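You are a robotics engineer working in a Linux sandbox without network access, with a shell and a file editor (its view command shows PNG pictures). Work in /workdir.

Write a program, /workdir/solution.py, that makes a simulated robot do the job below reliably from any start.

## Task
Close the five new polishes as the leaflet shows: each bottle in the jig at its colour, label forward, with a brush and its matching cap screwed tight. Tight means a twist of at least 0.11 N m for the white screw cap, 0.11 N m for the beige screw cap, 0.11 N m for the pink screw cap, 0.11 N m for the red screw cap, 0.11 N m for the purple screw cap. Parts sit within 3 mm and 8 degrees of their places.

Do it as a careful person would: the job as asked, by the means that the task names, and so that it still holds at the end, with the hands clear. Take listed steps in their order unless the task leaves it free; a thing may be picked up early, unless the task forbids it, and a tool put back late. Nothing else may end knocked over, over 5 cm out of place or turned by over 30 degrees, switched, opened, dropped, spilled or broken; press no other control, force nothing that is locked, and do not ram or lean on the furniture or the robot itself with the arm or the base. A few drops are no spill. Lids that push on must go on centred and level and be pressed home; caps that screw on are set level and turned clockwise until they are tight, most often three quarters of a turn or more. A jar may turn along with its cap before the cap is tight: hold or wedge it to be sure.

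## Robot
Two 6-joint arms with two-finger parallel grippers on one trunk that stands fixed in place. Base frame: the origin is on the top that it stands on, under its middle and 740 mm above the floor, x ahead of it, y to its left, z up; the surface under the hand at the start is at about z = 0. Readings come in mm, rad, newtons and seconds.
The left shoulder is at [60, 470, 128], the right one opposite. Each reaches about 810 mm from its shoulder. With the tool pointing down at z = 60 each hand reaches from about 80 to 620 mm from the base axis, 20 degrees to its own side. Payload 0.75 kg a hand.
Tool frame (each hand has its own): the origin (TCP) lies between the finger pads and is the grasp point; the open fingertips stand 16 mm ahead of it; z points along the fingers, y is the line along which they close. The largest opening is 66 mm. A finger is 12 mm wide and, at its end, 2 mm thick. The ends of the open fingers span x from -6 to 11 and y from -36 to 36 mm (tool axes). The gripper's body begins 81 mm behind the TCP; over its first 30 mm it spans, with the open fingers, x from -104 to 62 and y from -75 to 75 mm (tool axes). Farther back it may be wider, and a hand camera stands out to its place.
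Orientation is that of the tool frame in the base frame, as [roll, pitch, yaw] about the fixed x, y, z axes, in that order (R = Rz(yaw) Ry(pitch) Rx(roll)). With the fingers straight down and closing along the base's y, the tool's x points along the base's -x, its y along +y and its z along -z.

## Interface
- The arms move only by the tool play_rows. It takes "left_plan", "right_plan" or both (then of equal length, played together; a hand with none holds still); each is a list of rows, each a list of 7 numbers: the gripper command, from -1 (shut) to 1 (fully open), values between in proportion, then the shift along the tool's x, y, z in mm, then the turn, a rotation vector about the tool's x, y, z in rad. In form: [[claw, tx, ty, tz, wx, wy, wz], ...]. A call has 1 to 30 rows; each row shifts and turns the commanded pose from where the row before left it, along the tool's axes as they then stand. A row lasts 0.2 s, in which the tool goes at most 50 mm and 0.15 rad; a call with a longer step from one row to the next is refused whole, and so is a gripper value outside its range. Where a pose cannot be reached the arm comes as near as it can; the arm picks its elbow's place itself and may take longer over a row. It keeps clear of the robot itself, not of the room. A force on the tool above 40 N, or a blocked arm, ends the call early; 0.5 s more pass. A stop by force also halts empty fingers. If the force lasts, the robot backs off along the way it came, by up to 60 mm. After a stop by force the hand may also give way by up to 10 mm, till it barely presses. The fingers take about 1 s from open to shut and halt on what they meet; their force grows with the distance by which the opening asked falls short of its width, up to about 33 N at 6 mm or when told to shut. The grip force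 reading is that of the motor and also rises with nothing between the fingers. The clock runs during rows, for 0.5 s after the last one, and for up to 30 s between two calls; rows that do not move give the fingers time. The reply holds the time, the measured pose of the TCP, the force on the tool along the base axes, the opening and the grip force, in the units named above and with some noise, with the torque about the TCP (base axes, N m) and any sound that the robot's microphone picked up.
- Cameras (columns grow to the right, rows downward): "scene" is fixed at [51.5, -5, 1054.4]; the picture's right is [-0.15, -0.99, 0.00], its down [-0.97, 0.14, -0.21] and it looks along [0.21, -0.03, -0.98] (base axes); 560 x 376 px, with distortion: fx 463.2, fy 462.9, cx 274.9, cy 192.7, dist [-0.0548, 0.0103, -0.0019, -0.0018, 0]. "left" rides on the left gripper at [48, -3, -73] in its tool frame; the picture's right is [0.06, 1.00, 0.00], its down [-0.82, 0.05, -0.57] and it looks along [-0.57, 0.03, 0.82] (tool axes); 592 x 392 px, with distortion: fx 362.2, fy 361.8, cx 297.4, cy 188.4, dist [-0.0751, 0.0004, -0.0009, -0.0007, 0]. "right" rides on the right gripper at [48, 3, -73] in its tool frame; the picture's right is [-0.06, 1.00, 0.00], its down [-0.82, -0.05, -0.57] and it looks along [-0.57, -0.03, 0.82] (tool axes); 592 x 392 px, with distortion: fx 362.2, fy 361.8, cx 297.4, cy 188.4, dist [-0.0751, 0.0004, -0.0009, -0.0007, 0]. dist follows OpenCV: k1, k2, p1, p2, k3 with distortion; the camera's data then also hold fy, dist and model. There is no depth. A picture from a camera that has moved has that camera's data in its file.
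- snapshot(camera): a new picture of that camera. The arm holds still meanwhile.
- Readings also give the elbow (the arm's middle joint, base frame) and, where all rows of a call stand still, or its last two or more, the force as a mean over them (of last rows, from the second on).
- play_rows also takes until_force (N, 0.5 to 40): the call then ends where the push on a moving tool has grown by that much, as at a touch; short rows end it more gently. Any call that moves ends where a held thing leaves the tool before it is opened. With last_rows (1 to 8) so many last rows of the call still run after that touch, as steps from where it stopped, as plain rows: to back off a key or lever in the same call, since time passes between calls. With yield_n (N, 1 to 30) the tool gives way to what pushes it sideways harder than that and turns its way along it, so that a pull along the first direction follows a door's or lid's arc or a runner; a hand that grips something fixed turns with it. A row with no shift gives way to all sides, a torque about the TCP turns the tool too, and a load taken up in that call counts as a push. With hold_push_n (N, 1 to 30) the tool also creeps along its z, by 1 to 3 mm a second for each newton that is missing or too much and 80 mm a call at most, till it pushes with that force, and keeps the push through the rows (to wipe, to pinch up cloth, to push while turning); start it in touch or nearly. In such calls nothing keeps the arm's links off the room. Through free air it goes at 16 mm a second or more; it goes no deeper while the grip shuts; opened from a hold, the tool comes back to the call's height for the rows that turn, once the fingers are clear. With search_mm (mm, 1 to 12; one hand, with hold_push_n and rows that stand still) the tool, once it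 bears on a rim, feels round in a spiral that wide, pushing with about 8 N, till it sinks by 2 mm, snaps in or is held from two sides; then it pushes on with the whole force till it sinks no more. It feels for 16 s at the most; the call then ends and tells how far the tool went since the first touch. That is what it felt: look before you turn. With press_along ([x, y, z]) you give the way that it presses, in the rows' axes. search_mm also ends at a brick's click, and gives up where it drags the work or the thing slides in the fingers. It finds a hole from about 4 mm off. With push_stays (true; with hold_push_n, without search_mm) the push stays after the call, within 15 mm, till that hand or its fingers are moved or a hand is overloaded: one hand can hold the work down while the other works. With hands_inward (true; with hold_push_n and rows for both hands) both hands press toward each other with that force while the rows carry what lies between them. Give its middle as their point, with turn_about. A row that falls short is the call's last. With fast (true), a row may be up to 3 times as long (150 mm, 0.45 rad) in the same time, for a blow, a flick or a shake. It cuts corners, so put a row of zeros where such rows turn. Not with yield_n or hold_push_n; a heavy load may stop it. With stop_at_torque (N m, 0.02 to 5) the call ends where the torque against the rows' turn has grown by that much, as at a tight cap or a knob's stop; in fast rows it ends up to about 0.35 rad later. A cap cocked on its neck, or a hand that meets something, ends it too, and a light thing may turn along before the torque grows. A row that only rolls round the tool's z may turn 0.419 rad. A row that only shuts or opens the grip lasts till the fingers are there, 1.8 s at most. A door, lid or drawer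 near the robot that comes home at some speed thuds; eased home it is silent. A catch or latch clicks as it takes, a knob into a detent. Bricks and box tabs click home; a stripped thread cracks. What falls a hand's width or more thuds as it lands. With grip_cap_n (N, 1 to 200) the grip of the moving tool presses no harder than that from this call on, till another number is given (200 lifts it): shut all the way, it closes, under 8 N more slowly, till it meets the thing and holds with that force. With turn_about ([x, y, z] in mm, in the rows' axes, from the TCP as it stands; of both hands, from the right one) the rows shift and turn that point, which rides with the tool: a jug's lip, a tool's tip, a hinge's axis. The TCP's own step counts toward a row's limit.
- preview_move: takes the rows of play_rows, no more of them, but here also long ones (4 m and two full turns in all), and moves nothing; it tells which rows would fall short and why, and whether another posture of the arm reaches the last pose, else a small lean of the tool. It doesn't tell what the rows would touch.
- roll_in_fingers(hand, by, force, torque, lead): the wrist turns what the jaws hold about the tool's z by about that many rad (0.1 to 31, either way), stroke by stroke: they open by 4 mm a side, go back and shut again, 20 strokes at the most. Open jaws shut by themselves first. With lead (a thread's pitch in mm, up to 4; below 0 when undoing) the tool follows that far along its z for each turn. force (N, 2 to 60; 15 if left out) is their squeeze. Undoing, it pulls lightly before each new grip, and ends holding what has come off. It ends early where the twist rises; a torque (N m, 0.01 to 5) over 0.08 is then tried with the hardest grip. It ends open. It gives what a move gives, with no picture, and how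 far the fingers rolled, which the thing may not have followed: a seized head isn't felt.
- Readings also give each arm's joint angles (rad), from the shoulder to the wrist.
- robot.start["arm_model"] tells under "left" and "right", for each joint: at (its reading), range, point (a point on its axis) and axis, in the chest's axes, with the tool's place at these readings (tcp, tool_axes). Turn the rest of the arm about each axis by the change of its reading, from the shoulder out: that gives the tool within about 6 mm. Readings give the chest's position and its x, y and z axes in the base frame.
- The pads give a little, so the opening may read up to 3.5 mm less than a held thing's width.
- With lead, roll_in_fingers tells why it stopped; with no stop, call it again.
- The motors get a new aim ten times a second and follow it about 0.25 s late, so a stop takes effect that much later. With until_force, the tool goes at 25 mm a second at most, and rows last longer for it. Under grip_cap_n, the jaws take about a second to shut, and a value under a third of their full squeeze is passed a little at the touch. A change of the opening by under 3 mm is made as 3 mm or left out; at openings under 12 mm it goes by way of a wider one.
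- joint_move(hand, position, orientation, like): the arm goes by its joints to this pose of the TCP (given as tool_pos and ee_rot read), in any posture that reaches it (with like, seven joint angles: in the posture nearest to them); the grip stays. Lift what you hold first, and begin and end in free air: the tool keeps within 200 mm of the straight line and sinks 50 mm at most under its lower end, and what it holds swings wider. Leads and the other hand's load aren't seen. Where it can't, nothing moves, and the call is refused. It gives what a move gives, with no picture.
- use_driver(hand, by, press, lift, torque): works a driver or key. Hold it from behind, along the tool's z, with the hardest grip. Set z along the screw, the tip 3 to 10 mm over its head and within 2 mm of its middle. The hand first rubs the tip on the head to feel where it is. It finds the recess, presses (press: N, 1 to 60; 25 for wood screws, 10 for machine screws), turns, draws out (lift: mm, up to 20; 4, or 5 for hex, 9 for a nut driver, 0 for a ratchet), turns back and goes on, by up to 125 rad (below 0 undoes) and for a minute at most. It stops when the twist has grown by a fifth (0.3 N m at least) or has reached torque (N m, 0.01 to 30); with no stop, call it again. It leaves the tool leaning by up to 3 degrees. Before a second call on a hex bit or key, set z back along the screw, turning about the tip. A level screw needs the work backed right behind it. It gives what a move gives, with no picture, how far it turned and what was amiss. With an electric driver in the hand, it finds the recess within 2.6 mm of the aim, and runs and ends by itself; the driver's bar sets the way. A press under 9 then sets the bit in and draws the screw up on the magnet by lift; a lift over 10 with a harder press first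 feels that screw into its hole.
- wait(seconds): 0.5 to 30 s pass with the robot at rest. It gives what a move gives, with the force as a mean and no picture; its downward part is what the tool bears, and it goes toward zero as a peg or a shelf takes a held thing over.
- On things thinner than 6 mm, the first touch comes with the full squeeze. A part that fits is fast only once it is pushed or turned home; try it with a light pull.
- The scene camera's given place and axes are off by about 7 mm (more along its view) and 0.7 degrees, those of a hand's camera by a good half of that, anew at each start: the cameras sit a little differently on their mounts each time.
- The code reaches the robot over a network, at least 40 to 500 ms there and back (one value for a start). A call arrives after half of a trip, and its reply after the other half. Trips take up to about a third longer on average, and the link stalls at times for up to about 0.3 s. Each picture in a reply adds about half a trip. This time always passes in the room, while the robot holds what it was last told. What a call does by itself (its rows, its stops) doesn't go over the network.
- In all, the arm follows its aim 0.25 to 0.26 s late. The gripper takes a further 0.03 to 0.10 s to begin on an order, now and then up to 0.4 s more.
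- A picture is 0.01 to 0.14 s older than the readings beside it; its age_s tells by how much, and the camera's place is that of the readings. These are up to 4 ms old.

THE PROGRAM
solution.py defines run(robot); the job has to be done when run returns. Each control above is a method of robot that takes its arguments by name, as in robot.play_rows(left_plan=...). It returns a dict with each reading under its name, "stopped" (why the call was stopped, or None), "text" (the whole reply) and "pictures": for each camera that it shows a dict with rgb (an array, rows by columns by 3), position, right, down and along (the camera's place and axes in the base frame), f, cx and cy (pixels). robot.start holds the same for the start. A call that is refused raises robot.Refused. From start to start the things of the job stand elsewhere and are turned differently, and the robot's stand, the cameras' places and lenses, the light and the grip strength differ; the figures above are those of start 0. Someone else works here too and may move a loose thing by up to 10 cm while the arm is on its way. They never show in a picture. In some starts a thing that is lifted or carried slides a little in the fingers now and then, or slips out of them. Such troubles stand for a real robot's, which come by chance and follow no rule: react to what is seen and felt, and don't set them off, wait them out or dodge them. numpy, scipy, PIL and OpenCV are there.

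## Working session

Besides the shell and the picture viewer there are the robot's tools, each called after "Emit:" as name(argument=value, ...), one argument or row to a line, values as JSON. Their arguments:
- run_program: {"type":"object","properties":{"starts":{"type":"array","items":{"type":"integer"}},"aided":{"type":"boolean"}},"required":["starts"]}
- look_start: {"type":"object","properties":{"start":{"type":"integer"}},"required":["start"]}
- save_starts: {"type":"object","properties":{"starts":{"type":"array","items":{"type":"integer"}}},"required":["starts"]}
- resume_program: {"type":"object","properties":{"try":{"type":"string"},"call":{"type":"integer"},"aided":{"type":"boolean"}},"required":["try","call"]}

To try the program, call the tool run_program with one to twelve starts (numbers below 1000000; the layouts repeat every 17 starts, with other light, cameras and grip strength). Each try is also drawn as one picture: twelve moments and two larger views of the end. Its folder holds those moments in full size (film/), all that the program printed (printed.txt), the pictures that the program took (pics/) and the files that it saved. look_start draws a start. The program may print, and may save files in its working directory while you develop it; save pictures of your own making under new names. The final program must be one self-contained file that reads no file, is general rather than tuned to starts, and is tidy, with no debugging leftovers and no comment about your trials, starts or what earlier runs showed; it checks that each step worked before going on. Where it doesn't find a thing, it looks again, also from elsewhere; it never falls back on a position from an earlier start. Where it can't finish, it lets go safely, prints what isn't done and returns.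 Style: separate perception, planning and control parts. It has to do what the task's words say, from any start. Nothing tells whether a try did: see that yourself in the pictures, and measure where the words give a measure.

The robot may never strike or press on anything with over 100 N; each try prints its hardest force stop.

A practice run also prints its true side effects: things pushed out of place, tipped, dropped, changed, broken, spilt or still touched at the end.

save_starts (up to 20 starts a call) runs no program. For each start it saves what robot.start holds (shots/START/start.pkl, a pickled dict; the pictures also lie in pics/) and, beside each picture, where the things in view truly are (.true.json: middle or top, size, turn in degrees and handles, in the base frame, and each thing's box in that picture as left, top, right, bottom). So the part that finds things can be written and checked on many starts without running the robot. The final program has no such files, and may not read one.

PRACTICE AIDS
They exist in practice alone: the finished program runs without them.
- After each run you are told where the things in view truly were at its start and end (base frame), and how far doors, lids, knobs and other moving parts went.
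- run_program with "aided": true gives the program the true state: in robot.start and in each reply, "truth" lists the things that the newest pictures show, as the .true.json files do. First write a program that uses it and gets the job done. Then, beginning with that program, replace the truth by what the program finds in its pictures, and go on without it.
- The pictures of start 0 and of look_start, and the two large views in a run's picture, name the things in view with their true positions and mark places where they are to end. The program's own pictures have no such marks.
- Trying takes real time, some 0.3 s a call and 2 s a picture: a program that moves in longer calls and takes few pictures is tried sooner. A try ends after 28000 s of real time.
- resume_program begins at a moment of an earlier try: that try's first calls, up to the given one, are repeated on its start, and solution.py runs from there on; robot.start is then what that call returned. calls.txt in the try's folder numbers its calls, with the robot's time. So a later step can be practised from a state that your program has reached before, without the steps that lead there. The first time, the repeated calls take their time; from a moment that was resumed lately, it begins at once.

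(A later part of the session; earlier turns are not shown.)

```bash
cd /workdir/dev/src; cat a_geometry.py b_shapes.py
```

```text
"""Close five nail polishes: bottles into the jig, brushes into the bottles, caps on and tight.

Lengths are in mm, angles in rad unless a name or a docstring says degrees. A pose is a 4 x 4 matrix.
"""
import contextlib
import functools
import itertools
from dataclasses import dataclass, field

import cv2
import numpy as np
from scipy.optimize import least_squares, lsq_linear
from scipy.spatial.transform import Rotation

# ======================================================================================================================
# Geometry and kinematics
# ======================================================================================================================

X, Y, Z = range(3)
UP = np.array([0.0, 0.0, 1.0])
HANDS = ("left", "right")
SHOULDER = {"left": np.array([60.0, 470.0, 128.0]), "right": np.array([60.0, -470.0, 128.0])}
UPPER_ARM, FOREARM, WRIST_TO_TCP = np.array([59.55, 0.0, 300.0]), 300.0, 199.8
JOINT_RANGE = np.array([[-2.6, 2.6], [-1.6, 1.2], [0.3, 3.0], [-2.2, 2.2], [0.3, 2.17], [-3.0, 3.0]])


def shift(x=0.0, y=0.0, z=0.0):
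    """Pose(s) that only translate."""
    offset = np.stack(np.broadcast_arrays(x, y, z), -1)
    pose = np.tile(np.eye(4), offset.shape[:-1] + (1, 1))
    pose[..., :3, 3] = offset
    return pose


def turn(axis, angle):
    """Pose(s) that only rotate about one axis."""
    pose = np.tile(np.eye(4), np.shape(angle) + (1, 1))
    i, j = (axis + 1) % 3, (axis + 2) % 3
    pose[..., i, i] = pose[..., j, j] = np.cos(angle)
    pose[..., j, i] = np.sin(angle)
    pose[..., i, j] = -np.sin(angle)
    return pose


def make_pose(axes, position):
    pose = shift(*np.moveaxis(np.asarray(position, float), -1, 0))
    pose[..., :3, :3] = axes
    return pose


def inverse(pose):
    return np.linalg.inv(pose)


def apply(pose, points):
    """Points (m, 3) carried by pose(s) (..., 4, 4)."""
    return np.atleast_2d(points) @ np.swapaxes(pose[..., :3, :3], -1, -2) + pose[..., None, :3, 3]


def nudge(pose, step):
    """Pose(s) moved by step[:3] and turned about their own origin by the rotation vector step[3:]."""
    return make_pose(Rotation.from_rotvec(step[..., 3:]).as_matrix() @ pose[..., :3, :3], pose[..., :3, 3] + step[..., :3])


def gap(pose, origin):
    """The step that nudges origin onto pose."""
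    spin = Rotation.from_matrix(pose[..., :3, :3] @ np.swapaxes(origin[..., :3, :3], -1, -2)).as_rotvec()
    return np.concatenate([pose[..., :3, 3] - origin[..., :3, 3], spin], -1)


def unit(vector):
    return vector / (np.linalg.norm(vector, axis=-1, keepdims=True) + 1e-9)


def bearing(vector):
    return np.arctan2(vector[..., Y], vector[..., X])


def grid(*axes):
    """All combinations of the given values, one flat array for each argument."""
    return [a.ravel() for a in np.meshgrid(*axes, indexing="ij")]


def attitude(heading, lean):
    """A tool that points down, its camera facing the heading, its fingers leaning that way by lean."""
    return turn(Z, heading) @ turn(Y, np.pi - np.asarray(lean))


def forward(hand, q):
    """Poses of the elbow and of the tool at joint angles (..., 6)."""
    elbow = shift(*SHOULDER[hand]) @ turn(Z, q[..., 0]) @ turn(Y, q[..., 1]) @ shift(*UPPER_ARM) @ turn(Y, q[..., 2])
    wrist = elbow @ shift(z=FOREARM) @ turn(Z, q[..., 3]) @ turn(Y, q[..., 4]) @ turn(Z, q[..., 5])
    return elbow, wrist @ shift(z=WRIST_TO_TCP)


def backward(hand, tool):
    """Joint angles for tool pose(s), elbow up; not a number where the pose is too far."""
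    wrist = tool[..., :3, 3] - WRIST_TO_TCP * tool[..., :3, Z] - SHOULDER[hand]
    upper, crank = np.linalg.norm(UPPER_ARM), np.arctan2(UPPER_ARM[X], UPPER_ARM[Z])
    cosine = ((wrist ** 2).sum(-1) - upper ** 2 - FOREARM ** 2) / (2 * upper * FOREARM)
    bend = np.arccos(np.where(np.abs(cosine) < 1, cosine, np.nan))
    q0, q2 = bearing(wrist), bend + crank
    q1 = (np.arctan2(np.hypot(wrist[..., X], wrist[..., Y]), wrist[..., Z]) - crank
          - np.arctan2(FOREARM * np.sin(bend), upper + FOREARM * np.cos(bend)))
    rest = turn(Y, -q1 - q2) @ turn(Z, -q0) @ tool
    return np.stack([q0, q1, q2, bearing(rest[..., Z]), np.arccos(np.clip(rest[..., Z, Z], -1, 1)),
                     np.arctan2(rest[..., Z, Y], -rest[..., Z, X])], -1)


def joint_room(q):
    """How far the angles stay inside their ranges; negative when they do not."""
    return np.nan_to_num(np.minimum(q - JOINT_RANGE[:, 0], JOINT_RANGE[:, 1] - q).min(-1), nan=-1.0)


def slack(q):
    """How far each joint trails its aim; the shoulder's friction grows with the load of the outstretched arm."""
    reach = np.linalg.norm(UPPER_ARM) * np.sin(q[1] + np.arctan2(UPPER_ARM[X], UPPER_ARM[Z])) + FOREARM * np.sin(q[1] + q[2])
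    return np.array([0.0015, 0.001 + 2.5e-5 * abs(reach), 0.005, 0.0015, 0.0015, 0.002])


class ArmModel:
    """Where an arm and its camera truly are at given motor readings, by errors that calibration finds."""

    # Expected sizes of the joints' offsets, the base's shift and turn, and the camera's shift and turn on its mount.
    SPREAD = np.array([0.012, 0.005, 0.005, 0.04, 0.035, 0.035, 6, 2.5, 1.2, 0.003, 0.003, 0.001,
                       3.5, 3, 3, 0.006, 0.006, 0.006])

    def __init__(self, hand, mount):
        self.hand, self.mount = hand, mount
        self.table_tints = []    # the colour that this arm's camera gives to the table, picture by picture
        self.mishaps = []        # tool poses at which this arm has failed
        self.set_errors(np.zeros(len(self.SPREAD)))

    def set_errors(self, errors):
        self.errors = errors
        self.base = nudge(shift(*SHOULDER[self.hand]), errors[6:12]) @ shift(*-SHOULDER[self.hand])
        self.lens = nudge(self.mount, errors[12:])

    def links(self, q):
        return [self.base @ pose for pose in forward(self.hand, q + self.errors[:6])]

    def tool(self, q):
        return self.links(q)[1]

    def camera(self, q):
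        return self.tool(q) @ self.lens

    def joints(self, tool):
        return backward(self.hand, inverse(self.base) @ tool) - self.errors[:6]


# ======================================================================================================================
# Shapes: what the things look like
# ======================================================================================================================

# A finger's sections from its tip back: z, least and greatest x, inner and outer face's distance from the gap.
FINGER = np.array([[16.5, -2, 8.5, 0, 2], [0, -9, 12, 2, 9], [-20, -17, 16, 4.5, 19], [-35, -24, 20, 6, 26],
                   [-50, -30, 29, 7, 30], [-60, -26, 25, 7, 30], [-70, -22, 21, 7, 30]])

# An outline is an array of edge samples. A row holds the point, the edge's direction, the normals of the two faces
# that meet there, and 1 where the surface is smooth, so that the edge shows only as a silhouette.
POINT, TANGENT, FACE_A, FACE_B, SMOOTH = slice(0, 3), slice(3, 6), slice(6, 9), slice(9, 12), 12


def edge(a, b, face_a, face_b, smooth=False, step=2.5):
    count = max(1, round(np.linalg.norm(b - a) / step))
    points = a + (np.arange(count)[:, None] + 0.5) / count * (b - a)
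    return np.c_[points, np.tile(np.r_[unit(b - a), face_a, face_b, smooth], (count, 1))]


def circle(radius, z, count=24):
    angle = np.arange(count) * 2 * np.pi / count
    return np.c_[radius * np.cos(angle), radius * np.sin(angle), np.full(count, float(z))]


def rectangle(half_x, half_y, z, rounding=0.0):
    """Corner points, anticlockwise."""
    angle = np.linspace(0, np.pi / 2, 4) if rounding else np.zeros(1)
    return np.array([[sx * (half_x - rounding) + rounding * np.cos(a + k * np.pi / 2),
                      sy * (half_y - rounding) + rounding * np.sin(a + k * np.pi / 2), z]
                     for k, (sx, sy) in enumerate([(1, 1), (-1, 1), (-1, -1), (1, -1)]) for a in angle])


def marking(corners, normal=UP, step=2.5):
    """A closed line on a flat face."""
    return np.vstack([edge(a, b, normal, normal, step=step) for a, b in zip(corners, np.roll(corners, -1, 0))])


def solid(rings, sharp, smooth_sides=True, step=2.5):
    """The edges of a body through these rings, from the bottom up; sharp lists the rings that show as creases."""
    rings = np.array(rings)
    sides = unit(np.cross(np.roll(rings, -1, 1)[:-1] - rings[:-1], rings[1:] - rings[:-1]))
    faces = np.concatenate([np.broadcast_to(-UP, sides[:1].shape), sides, np.broadcast_to(UP, sides[:1].shape)])
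    edges = []
    for i, k in np.ndindex(rings.shape[:2]):
        edges.append(edge(rings[i, k - 1], rings[i, k], faces[i, k - 1], faces[i + 1, k - 1], i not in sharp, step))
        if i:
            edges.append(edge(rings[i - 1, k], rings[i, k], faces[i, k - 1], faces[i, k], smooth_sides, step))
    return np.vstack(edges)


def facing(outline, eyes):
    """Which samples show to eye(s) given in the outline's frame."""
    a, b = (eyes @ outline[:, face].T > (outline[:, POINT] * outline[:, face]).sum(1) for face in (FACE_A, FACE_B))
    return np.where(outline[:, SMOOTH] > 0, a != b, a | b)


# The jig's frame lies on the table under its middle, x along the pockets, the colour dots on the side of -y.
JIG_SIZE = np.array([269.6, 71.8, 24.0])
POCKET_PITCH, POCKET_HALF = 54.0, 16.0
POCKETS = np.array([[(i - 2) * POCKET_PITCH, 6.0, 10.0] for i in range(5)])
DOTS = POCKETS * [1, 0, 0] + [0, -23.0, 24.35]
JIG = np.vstack([marking(rectangle(*JIG_SIZE[:2] / 2, JIG_SIZE[Z], 4), step=4)]
                + [marking(rectangle(POCKET_HALF, POCKET_HALF, JIG_SIZE[Z]) + pocket * [1, 1, 0]) for pocket in POCKETS]
                + [marking(circle(6.8, 0, 18) + dot) for dot in DOTS])

# The rack's frame lies on the table under its middle, x along its holes; the board that bears it extends toward +y.
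RACK_SIZE, BOARD_SIZE, BOARD_MIDDLE = np.array([183.0, 25.4, 53.0]), np.array([200.0, 170.0, 8.0]), np.array([0, 43.0, 0])
BOARD_TOP = BOARD_SIZE[Z]
HOLES = np.array([[(i - 2) * 37.0, 0.0, 12.5] for i in range(5)])
RACK = np.vstack([solid([rectangle(*RACK_SIZE[:2] / 2, z) for z in (BOARD_TOP, RACK_SIZE[Z])], [0, 1], False, step=4),
                  marking(rectangle(*BOARD_SIZE[:2] / 2, BOARD_TOP, 10) + BOARD_MIDDLE, step=10)])

# The leaflet's frame lies at the middle of its foot, x along it; the sheet leans back toward +y.
SHEET, SHEET_SIZE = turn(X, np.radians(60)) @ shift(y=153), np.array([420.0, 306.0])
LEAFLET = np.vstack([marking(apply(SHEET @ shift(y=y), rectangle(half_x, half_y, 0)), SHEET[:3, Z], step=8)
                     for half_x, half_y, y in ((210, 152, 0), (201, 64, -78), (67, 127, -15))])

# A part's frame lies at its lower end as it is to stand, z up. A bottle's label faces -y.
BOTTLE = np.vstack([
    solid([rectangle(12.2, 12.2, 5, 4), rectangle(12.2, 12.2, 33, 4), rectangle(6, 6, 36.5, 5)], [0, 1], step=2),
    solid([rectangle(14, 14, 0, 4.5), rectangle(14, 14, 35, 4.5), rectangle(7, 7, 38, 6)], [0], step=2),
    solid([circle(6.2, 37.4), circle(6.2, 50.5)], [0, 1], step=2), marking(circle(4.3, 50.5))])
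LABEL = shift(0, -14, 23.5) @ turn(X, np.pi / 2)
LABEL_PRINT = ((1, 10.4, 8.5, 0), (-0.8, 7.5, 1.8, 0), (-0.2, 8, 1.1, 5.7), (-0.2, 4, 1.1, -5.5))  # shade, half sizes, y
BRUSH_HEAD = solid([circle(5.7, 40.5), circle(5.7, 49.8), circle(4.8, 51)], [0, 2], step=1.2)
BRUSH = np.vstack([BRUSH_HEAD, solid([circle(r, z, 12) for r, z in ((1, 0), (1.7, 3), (1.7, 12.5), (1.7, 34.5), (3.7, 39.5))],
                                     [0, 2], step=2)])
CAP = solid([circle(r, z, 32) for r, z in ((10.9, 0), (10.9, 30.5), (9.7, 32))], [0, 2], step=2)


COLOURS = ("white", "beige", "pink", "red", "purple")    # in the order of the jig's pockets
WHITE, TINTED = 0, (1, 2, 3, 4)
BLACK, PALE = 5, 6                                       # of a brush's bristles, and of the rest of it


@dataclass(frozen=True, eq=False)
class Kind:
    """What the parts of one kind have in common."""
    name: str
    outline: np.ndarray
    core: np.ndarray        # points behind which the part shows its colour
    likeness: float         # from this likeness on it is surely seen
    square: bool
    sections: tuple         # its body from the bottom up: half width, lower and upper height
    rests: tuple            # the ways it can rest: its axis's angle from the vertical (degrees), its middle's height
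    steady: int             # in how many of these, counted from the first, it can be put down without toppling
    pinches: tuple          # where to take it, best first: the height on it, and how far the fingertips go beyond
    end_pinches: tuple      # more of these, which only serve to get it out of a tight spot
    leans: tuple            # the angles (degrees) between the fingers and its axis that may be used
    seat: float             # the height of its lower end over the table when it is set in its place
    entry: float            # how far above that it can first meet what takes it
    sunk: float             # up to which height it is hidden there

    @property
    def plausible(self):
        """The likeness that does where there is other reason to expect the part."""
        return self.likeness - 0.15

    @property
    def height(self):
        return self.sections[-1][2]

    @property
    def width(self):
        return 2 * max(section[0] for section in self.sections)

    @property
    def middle(self):
        return shift(z=self.height / 2)


def core(radius, zs):
    return np.vstack([circle(radius, z, 4) for z in zs])


BOTTLES = Kind("bottle", BOTTLE, core(9, (8, 19, 30)), likeness=0.6, square=True, sections=((14, 0, 37), (6.3, 37, 51)),
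               rests=((0, 25.5), (90, 14)), steady=2, pinches=((27, 7), (29, 5)), end_pinches=((12, 5),),
               leans=tuple(range(-50, 51, 10)), seat=10.0, entry=14.0, sunk=14.0)
BRUSHES = Kind("brush", BRUSH, core(0.5, (3, 6.5, 10)), likeness=0.7, square=False, sections=((2, 0, 40.5), (5.7, 40.5, 51)),
               rests=((84, 4.4), (0, 25.5)), steady=1, pinches=((47, 4), (48, 3), (45.5, 1)), end_pinches=(),
               leans=tuple(range(-95, 96, 5)), seat=20.5, entry=40.5, sunk=40.5)
CAPS = Kind("cap", CAP, core(7, (5, 16, 27)), likeness=0.7, square=False, sections=((10.9, 0, 32),),
            rests=((0, 16), (90, 10.9), (72, 12)), steady=2, pinches=((21, 5), (21, 3)), end_pinches=((6, 4), (26, 4)),
            leans=tuple(range(-140, 141, 5)), seat=55.0, entry=16.5, sunk=-1.0)
STEM = core(0.3, range(16, 50, 4))
BRISTLES_ON_STEM = np.array([1.5, 3, 4.5, 8, 9.5, 11, 14, 15.5, 17, 18.5])[:, None] * UP, np.repeat([BLACK, PALE], [6, 4])
BRUSH_TOP = np.vstack([circle(radius, BRUSHES.height, 12) for radius in (1, 2.3, 3.6)])
THREAD_PITCH, THREAD_LENGTH = 3.0, 6.0
```

```bash
cd /workdir/dev/src; cat e_space.py f_plan.py
```

```text
# ======================================================================================================================
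# Planning: room to move
# ======================================================================================================================

def spheres(radius, xs, ys, zs):
    return np.column_stack(grid(xs, ys, zs, [radius]))


def finger_points(opening, side, step=5.0):
    """Points along the four long edges of one finger, in the tool frame, section by section."""
    zs = np.r_[np.arange(FINGER[0, 0], -10, -step), np.arange(-10, FINGER[-1, 0] - 1, -2 * step)]
    x0, x1, inner, outer = (np.interp(-zs, -FINGER[:, 0], FINGER[:, i]) for i in range(1, 5))
    return np.stack([np.c_[x, side * (opening / 2 + y), zs] for x in (x0, x1) for y in (inner, outer)], 1)


def hand_spheres(opening):
    """The gripper as spheres (x, y, z, radius) in the tool frame; the bulky parts carry a safety margin."""
    edges = np.vstack([finger_points(opening, side) for side in (-1, 1)])
    fingers = np.vstack([edges.reshape(-1, 3), ((edges[:, :2] + edges[:, 2:]) / 2).reshape(-1, 3)])
    return np.vstack([
        np.c_[fingers, np.clip(-0.06 * fingers[:, Z], 0, 3)],
        spheres(19, [-19, 13], np.linspace(-62, 62, 7), [-87]),                # rail
        spheres(14, [32, 48], [0], [-78]),                                     # camera
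        spheres(16, [-96], [-14, 14], [-104, -118]),                           # box on the back of the hand
        spheres(18, [-74, -50], [-12, 12], [-120]),
        spheres(48, [0], [0], [-140, -170, -200])])                            # wrist


def box(pose, size, centre=(0, 0, 0), rounding=0.0):
    """An obstacle: a box about a centre in the frame pose, its upright edges rounded."""
    return inverse(pose @ shift(*centre)), np.array(size) / 2 - [rounding, rounding, 0], rounding


def column(x, y, radius, height):
    return box(shift(x, y), (2 * radius, 2 * radius, 2 * height), rounding=radius)


def distance(points, obstacle):
    to_box, half, rounding = obstacle
    excess = np.abs(points @ to_box[:3, :3].T + to_box[:3, 3]) - half
    flat = np.hypot(np.maximum(excess[..., X], 0), np.maximum(excess[..., Y], 0))
    flat += np.minimum(np.maximum(excess[..., X], excess[..., Y]), 0) - rounding
    height = excess[..., Z]
    return np.hypot(np.maximum(flat, 0), np.maximum(height, 0)) + np.minimum(np.maximum(flat, height), 0)


def clearance(model, tools, body, obstacles, enough=20.0):
    """For each tool pose, the least distance of the body's spheres and the forearm from table and obstacles.

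    It is negative for a pose that the arm cannot take.
    """
    q = model.joints(tools)
    result = np.full(len(tools), -99.0)
    reached = joint_room(q) > -0.03
    if reached.any():
        forearm = spheres(42, [0], [0], np.linspace(0, FOREARM - 40, 6))
        points = np.concatenate([apply(tools[reached], body[:, :3]),
                                 apply(model.links(q[reached])[0], forearm[:, :3])], 1)
        radii = np.r_[body[:, 3], forearm[:, 3]]
        room = np.minimum((points[..., Z] - radii).min(1), enough)
        middle = points.mean(0)
        scatter = np.linalg.norm(points - middle, axis=2).max(0) + radii
        for obstacle in obstacles:
            near = distance(middle, obstacle) < scatter + enough
            if near.any():
                room = np.minimum(room, (distance(points[:, near], obstacle) - radii[near]).min(1))
        result[reached] = room
    return result


def line(start, goal, step):
    """Poses after start on the straight way to goal."""
    change = gap(goal, start)
    count = int(max(1, np.ceil(np.linalg.norm(change[:3]) / step), np.ceil(np.linalg.norm(change[3:]) / 0.1)))
    return np.array([nudge(start, change * (i + 1) / count) for i in range(count)])


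def raised(model, tools, height):
    """Tool poses this much higher on the way by which a hand comes and goes: plumb or, beside its base, along the fingers."""
    beside = np.linalg.norm(tools[..., :2, 3] - SHOULDER[model.hand][:2], axis=-1, keepdims=True) < 160
    aside = beside * tools[..., :2, Z] / np.minimum(tools[..., Z:3, Z], -0.5)
    return shift(height * aside[..., X], height * aside[..., Y], height) @ tools


def sweep(model, a, b, step):
    """Tool poses on the way from the joint angles a to b, along which every joint turns evenly."""
    fine = model.tool(np.linspace(a, b, 21))
    change = gap(fine[1:], fine[:-1])
    pace = np.maximum(np.linalg.norm(change[:, :3], axis=1) / step, np.linalg.norm(change[:, 3:], axis=1) / 0.12)
    return model.tool(np.linspace(a, b, int(np.ceil(20 * pace.max() + 1e-6)) + 1)[1:])


def route(model, start, goal, body, obstacles, step=35.0):
    """A free way between two tool poses, as low and direct as it can be; None if there is none.

    Where needed the hand rises, draws in toward its shoulder, and swings aside, away from the robot's mast.
    """
    def lifted(pose, height, inward):
        back = inward * unit((SHOULDER[model.hand] - pose[:3, 3]) * [1, 1, 0])
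        return shift(*back[:2], max(0.0, height - pose[Z, 3])) @ pose

    def way(first, second, aside, pace):
        a, b = model.joints(first), model.joints(second)
        swing = aside * np.sign(SHOULDER[model.hand][Y]) * np.eye(6)[0]
        corners = [a, a + swing, b + swing, b] if aside else [a, b]
        legs = [sweep(model, before, after, pace) for before, after in zip(corners, corners[1:])]
        up, down = ([] if np.allclose(*ends) else [line(*ends, pace)] for ends in ((start, first), (second, goal)))
        return np.concatenate(up + legs + down)

    needed = np.clip(clearance(model, np.array([start, goal]), body, obstacles).min() - 1, -20, 10)
    for aside, inward, height in itertools.product((0, 0.35, 0.7), (0, 50, 120), (0, 110, 140, 170, 210, 260)):
        ends = np.array([lifted(start, height, inward), lifted(goal, height, inward)])
        if joint_room(model.joints(ends)).min() > -0.03:
            if clearance(model, way(*ends, aside, 10.0), body, obstacles).min() > needed:
                return way(*ends, aside, step)
    return None


def viewpoints(model, target, headings, leans, ranges, row=-0.12):
    """Tool poses from which the camera sees the target from a distance, a little above the picture's middle."""
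    heading, lean, far = grid(headings, leans, ranges)
    seen = apply(model.lens, far[:, None] * unit(np.array([0, row, 1.0])))
    return shift(*target) @ attitude(heading, lean) @ shift(*-seen.T)


# ======================================================================================================================
# Planning: the scene, grips and moves
# ======================================================================================================================

TIP, PAD = FINGER[0, 0], 3.2    # z of the fingertips and x of their middle, in the tool frame
LEEWAY = 9.0                    # how much wider than a part the fingers open
STANDOFF = 45.0                 # how far above a grip the hand arrives and leaves
SAG = 25.0                      # the most by which an outstretched arm arrives too low, and some room
BASES = {hand: column(*SHOULDER[hand][:2], 104, 82) for hand in HANDS}
ROBOT = [column(0, 0, 50, 50), column(0, 0, 40, 100), column(0, 0, 21, 1100), *BASES.values(),
         *(column(*SHOULDER[hand][:2], 55, 180) for hand in HANDS)]


class Scene:
    """Where the things are, as far as that is known."""

    def __init__(self):
        self.jig = self.rack = self.leaflet = None
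        self.mapped = False
        self.bottles, self.caps = ([Part(kind, colour) for colour in range(5)] for kind in (BOTTLES, CAPS))
        self.brushes = [Part(BRUSHES, BLACK, oriented=True) for _ in range(5)]
        self.no_room = []       # ground that is not bare table

    @property
    def parts(self):
        return self.bottles + self.brushes + self.caps

    def seat(self, kind, pocket, turned=0.0):
        """The pose of a part that has been set in its place and, if it is a cap, screwed on by this angle."""
        return self.jig @ shift(*POCKETS[pocket, :2], kind.seat - min(THREAD_PITCH * turned / (2 * np.pi), THREAD_LENGTH))

    def lacking(self, pocket):
        """The kind of part that is next to be put in or tightened at a pocket; None once its polish is closed."""
        filled = [part.kind for part in self.parts if part.pocket == pocket and (part.tight or part.kind is not CAPS)]
        return next((kind for kind in (BOTTLES, BRUSHES, CAPS) if kind not in filled), None)

    def nests(self, part):
        """A missing part as it would be in each free hole or place that it may have fallen into."""
        kind = part.kind
        pockets = [i for i in range(5) if self.lacking(i) is kind and (kind is not CAPS or i == part.colour)]
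        places = [(self.seat(kind, i, part.turned), None if kind is BOTTLES else i) for i in pockets]
        if kind is BRUSHES:
            places += [(self.rack @ shift(*hole), None) for hole in HOLES]
        taken = [other.pose[:3, 3] for other in self.parts if other.kind is kind and other.pose is not None]
        return [Part(kind, part.colour, pose, sunk=kind.sunk, pocket=pocket) for pose, pocket in places
                if all(np.linalg.norm(pose[:3, 3] - other) > 15 for other in taken)]

    def levels(self, kind, point):
        """The heights of what a part may rest on near a point."""
        tops = [(self.jig, JIG_SIZE)]
        if kind is BRUSHES:
            tops += [(self.rack, RACK_SIZE), (self.jig, [*JIG_SIZE[:2], BOTTLES.seat + BOTTLES.height])]
        return [0.0, BOARD_TOP] + [size[Z] for pose, size in tops if distance(point * [1, 1, 0], box(pose, size)) < 25]

    def stand(self):
        """The leaflet on its stand or, until that has been found, all the space that it could fill."""
        if self.leaflet is None:
            return box(shift(400) @ turn(Z, -np.pi / 2) @ turn(X, np.radians(54)), (700, 340, 200), (0, 170, -100))
        return box(self.leaflet @ SHEET, (*SHEET_SIZE + [30, 10], 200), (0, 0, -95))

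    def furniture(self):
        right_end = -530 if self.rack is None else self.rack[Y, 3] - 355
        things = ROBOT + [self.stand(), box(shift(690, right_end - 200), (1000, 400, 2000)), box(shift(y=805), (2000, 400, 2000))]
        if self.jig is not None:
            things.append(box(self.jig, JIG_SIZE, (0, 0, JIG_SIZE[Z] / 2)))
        if self.rack is not None:
            things.append(box(self.rack, RACK_SIZE, (0, 0, RACK_SIZE[Z] / 2)))
            things.append(box(self.rack, BOARD_SIZE * [1, 1, 2], BOARD_MIDDLE, 10))
        return things

    def bodies(self, *left_out):
        return [box(part.pose, (2 * half, 2 * half, top - foot), (0, 0, (foot + top) / 2), min(half, 4.5 if half == 14 else half))
                for part in self.parts if part.pose is not None and part not in left_out
                for half, foot, top in part.kind.sections]

    def obstacles(self, *left_out):
        """All that a hand must keep clear of; until the parts have been mapped, that is all the space they could fill."""
        unknown = [] if self.mapped else [box(shift(), (1200, 1400, 140))]
        return self.furniture() + self.bodies(*left_out) + unknown

    def has_room(self, part, *rivals):
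        """Whether a part could be where it is thought to be without standing in something else."""
        axis = apply(part.pose, np.linspace(2, part.kind.height - 2, 8)[:, None] * UP)
        room = min(distance(axis, obstacle).min() for obstacle in self.furniture() + self.bodies(part, *rivals))
        taken = any(np.linalg.norm(other.middle - part.middle) < 8 for other in self.parts
                    if other.pose is not None and other.kind is part.kind and other is not part and other not in rivals)
        return not taken and (part.nested or room > part.kind.width / 2 - 12)

    def is_open_ground(self, point, eye):
        """Whether a part could lie there: on the table, not in the robot, and not behind the leaflet as the eye sees it."""
        along, behind, _ = apply(inverse(self.leaflet), point)[0]
        return (-60 < point[X] < 600 and abs(point[Y]) < 620 and not (behind > -8 and abs(along) < SHEET_SIZE[X] / 2 + 15)
                and distance(np.linspace(point, eye, 40), self.stand()).min() > 0
                and min(distance(point, obstacle) for obstacle in ROBOT) > 0)

    def free_spots(self, part, count=6):
        """Well spread places on the bare table with the most room around them."""
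        points = np.column_stack(grid(np.arange(90, 400, 20), np.arange(-380, 381, 20), [2.0]))
        room = np.min([distance(points, obstacle) for obstacle in self.obstacles(part) + self.no_room], 0)
        worth = np.minimum(room, 75) - 0.03 * np.abs(points[:, Y]) - 0.03 * np.abs(points[:, X] - 230)
        spots = []
        for i in np.argsort(-worth):
            apart = all(np.linalg.norm(points[i] - spot) > 90 for spot in spots)
            if room[i] > 32 and apart and self.is_open_ground(points[i], points[i] + 200 * UP):
                spots.append(points[i])
        return spots[:count]


def held_spheres(kind, hold):
    """A held part as spheres in the tool frame."""
    rows = [[0, 0, z, half * (1.25 if half == 14 else 1)] for half, foot, top in kind.sections
            for z in np.linspace(foot + 0.7 * half, top - 0.7 * half, 4)]
    return np.c_[apply(hold, np.array(rows)[:, :3]), np.array(rows)[:, 3]]


@dataclass(frozen=True)
class Style:
    """A way to take a part: by its sides or by its ends, the fingers opening wider than that by the leeway."""
    kind: Kind
    by_ends: bool = False
    leeway: float = LEEWAY

    @property
    def width(self):
        return self.kind.height if self.by_ends else self.kind.width

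    @property
    def opening(self):
        return self.width + self.leeway

    def grips(self):
        """Tool poses in the part's frame, and how much each is disliked; with little leeway, also off its middle."""
        kind, cramped, dislike = self.kind, self.leeway < LEEWAY, 0.07 * (LEEWAY - self.leeway)
        if self.by_ends:
            asides = [-5, 0, 5] if cramped else [0]
            side, flip, depth, aside = grid(np.arange(0, 6.28, np.pi / 18), [0, np.pi], [7, 5], asides)
            poses = kind.middle @ turn(Z, side) @ turn(X, np.pi / 2) @ turn(Z, flip)
            return poses @ shift(aside - PAD, 0, depth - TIP), dislike + 0.05 * (10 - depth) + 0.02 * np.abs(aside)
        pinches = np.array(kind.pinches + cramped * kind.end_pinches)
        side, lean, choice = grid(np.arange(4 if kind.square else 1) * np.pi / 2, np.radians(kind.leans), range(len(pinches)))
        height, depth = pinches[choice].T
        dislike += 0.35 * np.where(choice < len(kind.pinches), choice, 0.5)
        dislike += np.clip(-lean, 0, 0.4) * (1 if kind is BRUSHES else 0.1)     # the camera then sees little of the lower end
        return shift(z=height) @ attitude(side, lean) @ shift(-PAD, 0, depth - TIP), dislike


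def twins(kind, pose):
    """The poses that come to the same; for a part that lies, only those that let the fingers close about level."""
    if kind.square:
        return pose[None]
    if is_upright(pose):
        return pose @ turn(Z, np.arange(0, 6.28, np.pi / 12))
    return pose @ turn(Z, bearing(pose[Z]) + np.add(*grid([0, np.pi], np.radians([0, -12, 12, -24, 24]))))


def ease(model, tools, opening, obstacles):
    """How easily an arm works at these tool poses and on the way down to them: up to 3, or -inf where it cannot."""
    flat = tools.reshape(-1, 4, 4)
    body = hand_spheres(opening)
    result = np.full(len(flat), -np.inf)
    room = np.min([joint_room(model.joints(raised(model, flat, height))) for height in (0, STANDOFF + 20)], 0)
    able = np.flatnonzero((room > 0.07) & (apply(flat, body[-20:, :3])[..., Z].min(1) > 15))
    low = clearance(model, flat[able], body, obstacles, 4)
    able, low = able[low > 0.8], low[low > 0.8]
    above = np.min([clearance(model, raised(model, flat[able], height), body, obstacles, 8) for height in (8, 22, STANDOFF)], 0)
    value = np.minimum(low / 3, 1) + above / 8 + np.minimum(room[able] / 0.3, 1)
    lean = np.arccos(np.clip(-flat[able, Z, Z], -1, 1))
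    value -= 0.6 * lean + 1.5 * np.maximum(lean - 0.9, 0) + 1.5 * np.abs(flat[able, Z, Y])
    for height in (0, STANDOFF):        # the robot keeps clear of its base by its own readings
        as_read = forward(model.hand, model.joints(raised(model, flat[able], height)))[1]
        spare = (distance(apply(as_read, body[:, :3]), BASES[model.hand]) - body[:, 3]).min(1, initial=24)
        value -= (24 - spare) / 20 + np.maximum(14 - spare, 0) / 8
    for mishap in model.mishaps:
        value -= np.exp(-((gap(flat[able], mishap) / [25, 25, 25, 0.3, 0.3, 0.3]) ** 2).sum(1))
    result[able] = np.where(above > 0.8, value, -np.inf)
    return result.reshape(tools.shape[:-2])


@dataclass
class Move:
    """One hand takes a part with this grip (its pose in the part's frame) and sets it at the goal."""
    model: ArmModel
    part: Part
    style: Style
    grip: np.ndarray
    goal: np.ndarray
    pocket: int     # None where the part is only laid down, to be taken anew
    worth: float


class Planner:
    """Finds how a part, taken in one style, gets to a goal."""

    def __init__(self, models, scene, part, style):
        self.models, self.scene, self.part, self.style = models, scene, part, style
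        self.grips, self.dislike = style.grips()
        self.obstacles = scene.obstacles(part)
        lowest = apply(part.pose, part.kind.outline[:, POINT])[:, Z].min()
        if BOARD_TOP / 2 < lowest < 1.5 * BOARD_TOP and part.kind is not CAPS and part.sunk < 0:
            self.obstacles.append(column(*part.middle[:2], 45, BOARD_TOP))
        self.taking = {model: self.rate(model, part.pose) for model in models}

    def rate(self, model, pose, among=None):
        """The ease of each grip (columns) on each twin (rows) of a pose; only grips among the given ones are rated."""
        poses = twins(self.part.kind, pose)
        among = np.ones(len(self.grips), bool) if among is None else among
        result = np.full((len(poses), len(self.grips)), -np.inf)
        if among.any():
            result[:, among] = ease(model, poses[:, None] @ self.grips[among], self.style.opening, self.obstacles)
        return result

    def worth(self, first, second):
        first, second = first.max(0), second.max(0)
        return 0.6 * np.minimum(first, second) + 0.2 * (first + second) - self.dislike

    def move(self, goal, pocket):
        """The best single move to the goal, or None."""
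        moves = []
        for model, taking in self.taking.items():
            worth = self.worth(taking, self.rate(model, goal, np.isfinite(taking.max(0))))
            best = np.argmax(worth)
            if np.isfinite(worth[best]):
                twin = twins(self.part.kind, self.part.pose)[np.argmax(taking[:, best])]
                grip = inverse(self.part.pose) @ twin @ self.grips[best]
                moves.append(Move(model, self.part, self.style, grip, goal, pocket, worth[best]))
        return max(moves, key=lambda move: move.worth, default=None)

    def stopovers(self, goal):
        """Poses on the bare table, each with the worth of the best move from there to the goal."""
        setting = {model: self.rate(model, goal) for model in self.models}
        return best_first((rest, max(self.worth(self.rate(model, rest, np.isfinite(there.max(0))), there).max()
                                     for model, there in setting.items()))
                          for rest in table_rests(self.scene, self.part, self.part.kind.steady))

    def detour(self, stopovers):
        """The best move to one of the stopovers, worth no more than the move that is to follow; or None."""
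        best = None
        for rest, onward in stopovers:
            if onward <= (best.worth if best else -np.inf):
                break
            move = self.move(rest, None)
            if move and (best is None or move.worth > best.worth):
                best, move.worth = move, min(move.worth, onward)
        return best


def plan(models, scene, parts, pocket):
    """The best next move that brings one of these parts toward a pocket, or None.

    A part goes by way of the open table where no grip suits both ends, where it lies in a tight spot, and where it is
    not known which way round it is.
    """
    def merit(move):
        return move.worth - 0.5 * (move.pocket is None)

    kind = parts[0].kind
    goal = scene.seat(kind, pocket)
    planners = [Planner(models, scene, part, Style(kind)) for part in parts]
    moves = [planner.move(goal, pocket) for planner in planners if planner.part.oriented]
    for planner in planners[:2]:
        if not any(move and move.worth > 1.85 for move in moves):
            stopovers = planner.stopovers(goal)
            moves.append(planner.detour(stopovers))
            if max(taking.max() for taking in planner.taking.values()) < 1.5:
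                anywhere = [(rest, max(onward, 1.5)) for rest, onward in stopovers]
                ends = (False,) if kind is BRUSHES or is_upright(planner.part.pose) else (False, True)
                moves += [Planner(models, scene, planner.part, Style(kind, by_ends, leeway)).detour(anywhere)
                          for by_ends in ends for leeway in (LEEWAY, LEEWAY / 2)]
    return max(filter(None, moves), key=merit, default=None)


def table_rests(scene, part, ways):
    """Poses in which a part may be put down on the bare table, in the first few of the ways in which it can rest."""
    for spot, (tilt, height) in itertools.product(scene.free_spots(part), part.kind.rests[:ways]):
        yaws = np.arange(0, 6.28, np.pi / 6) if tilt or part.kind.square else [0.0]
        for yaw, roll in itertools.product(yaws, np.arange(4 if tilt and part.kind.square else 1) * np.pi / 2):
            yield shift(*spot[:2], height) @ turn(Z, yaw) @ turn(Y, np.radians(tilt)) @ turn(Z, roll) @ inverse(part.kind.middle)


def screwing_sweep(model, cap, opening, obstacles):
    """An upright tool pose on the cap and the widest turn of the wrist that is free from there; None if none is."""
    q = model.joints(cap @ shift(z=CAPS.height - 5) @ attitude(0.0, 0.0))
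    if np.isnan(q).any():
        return None, 0.0
    angles = np.linspace(-2.8, 2.8, 57)
    tools = model.tool(np.c_[np.tile(q[:5], (len(angles), 1)), angles])
    body = hand_spheres(opening)
    free = np.min([clearance(model, shift(z=height) @ tools, body, obstacles) for height in (-7, 0, 25)], 0) > 3
    runs = [list(run) for is_free, run in itertools.groupby(range(len(angles)), lambda i: free[i]) if is_free]
    if not runs:
        return None, 0.0
    run = max(runs, key=len)
    return tools[run[0]], angles[run[-1]] - angles[run[0]]
```

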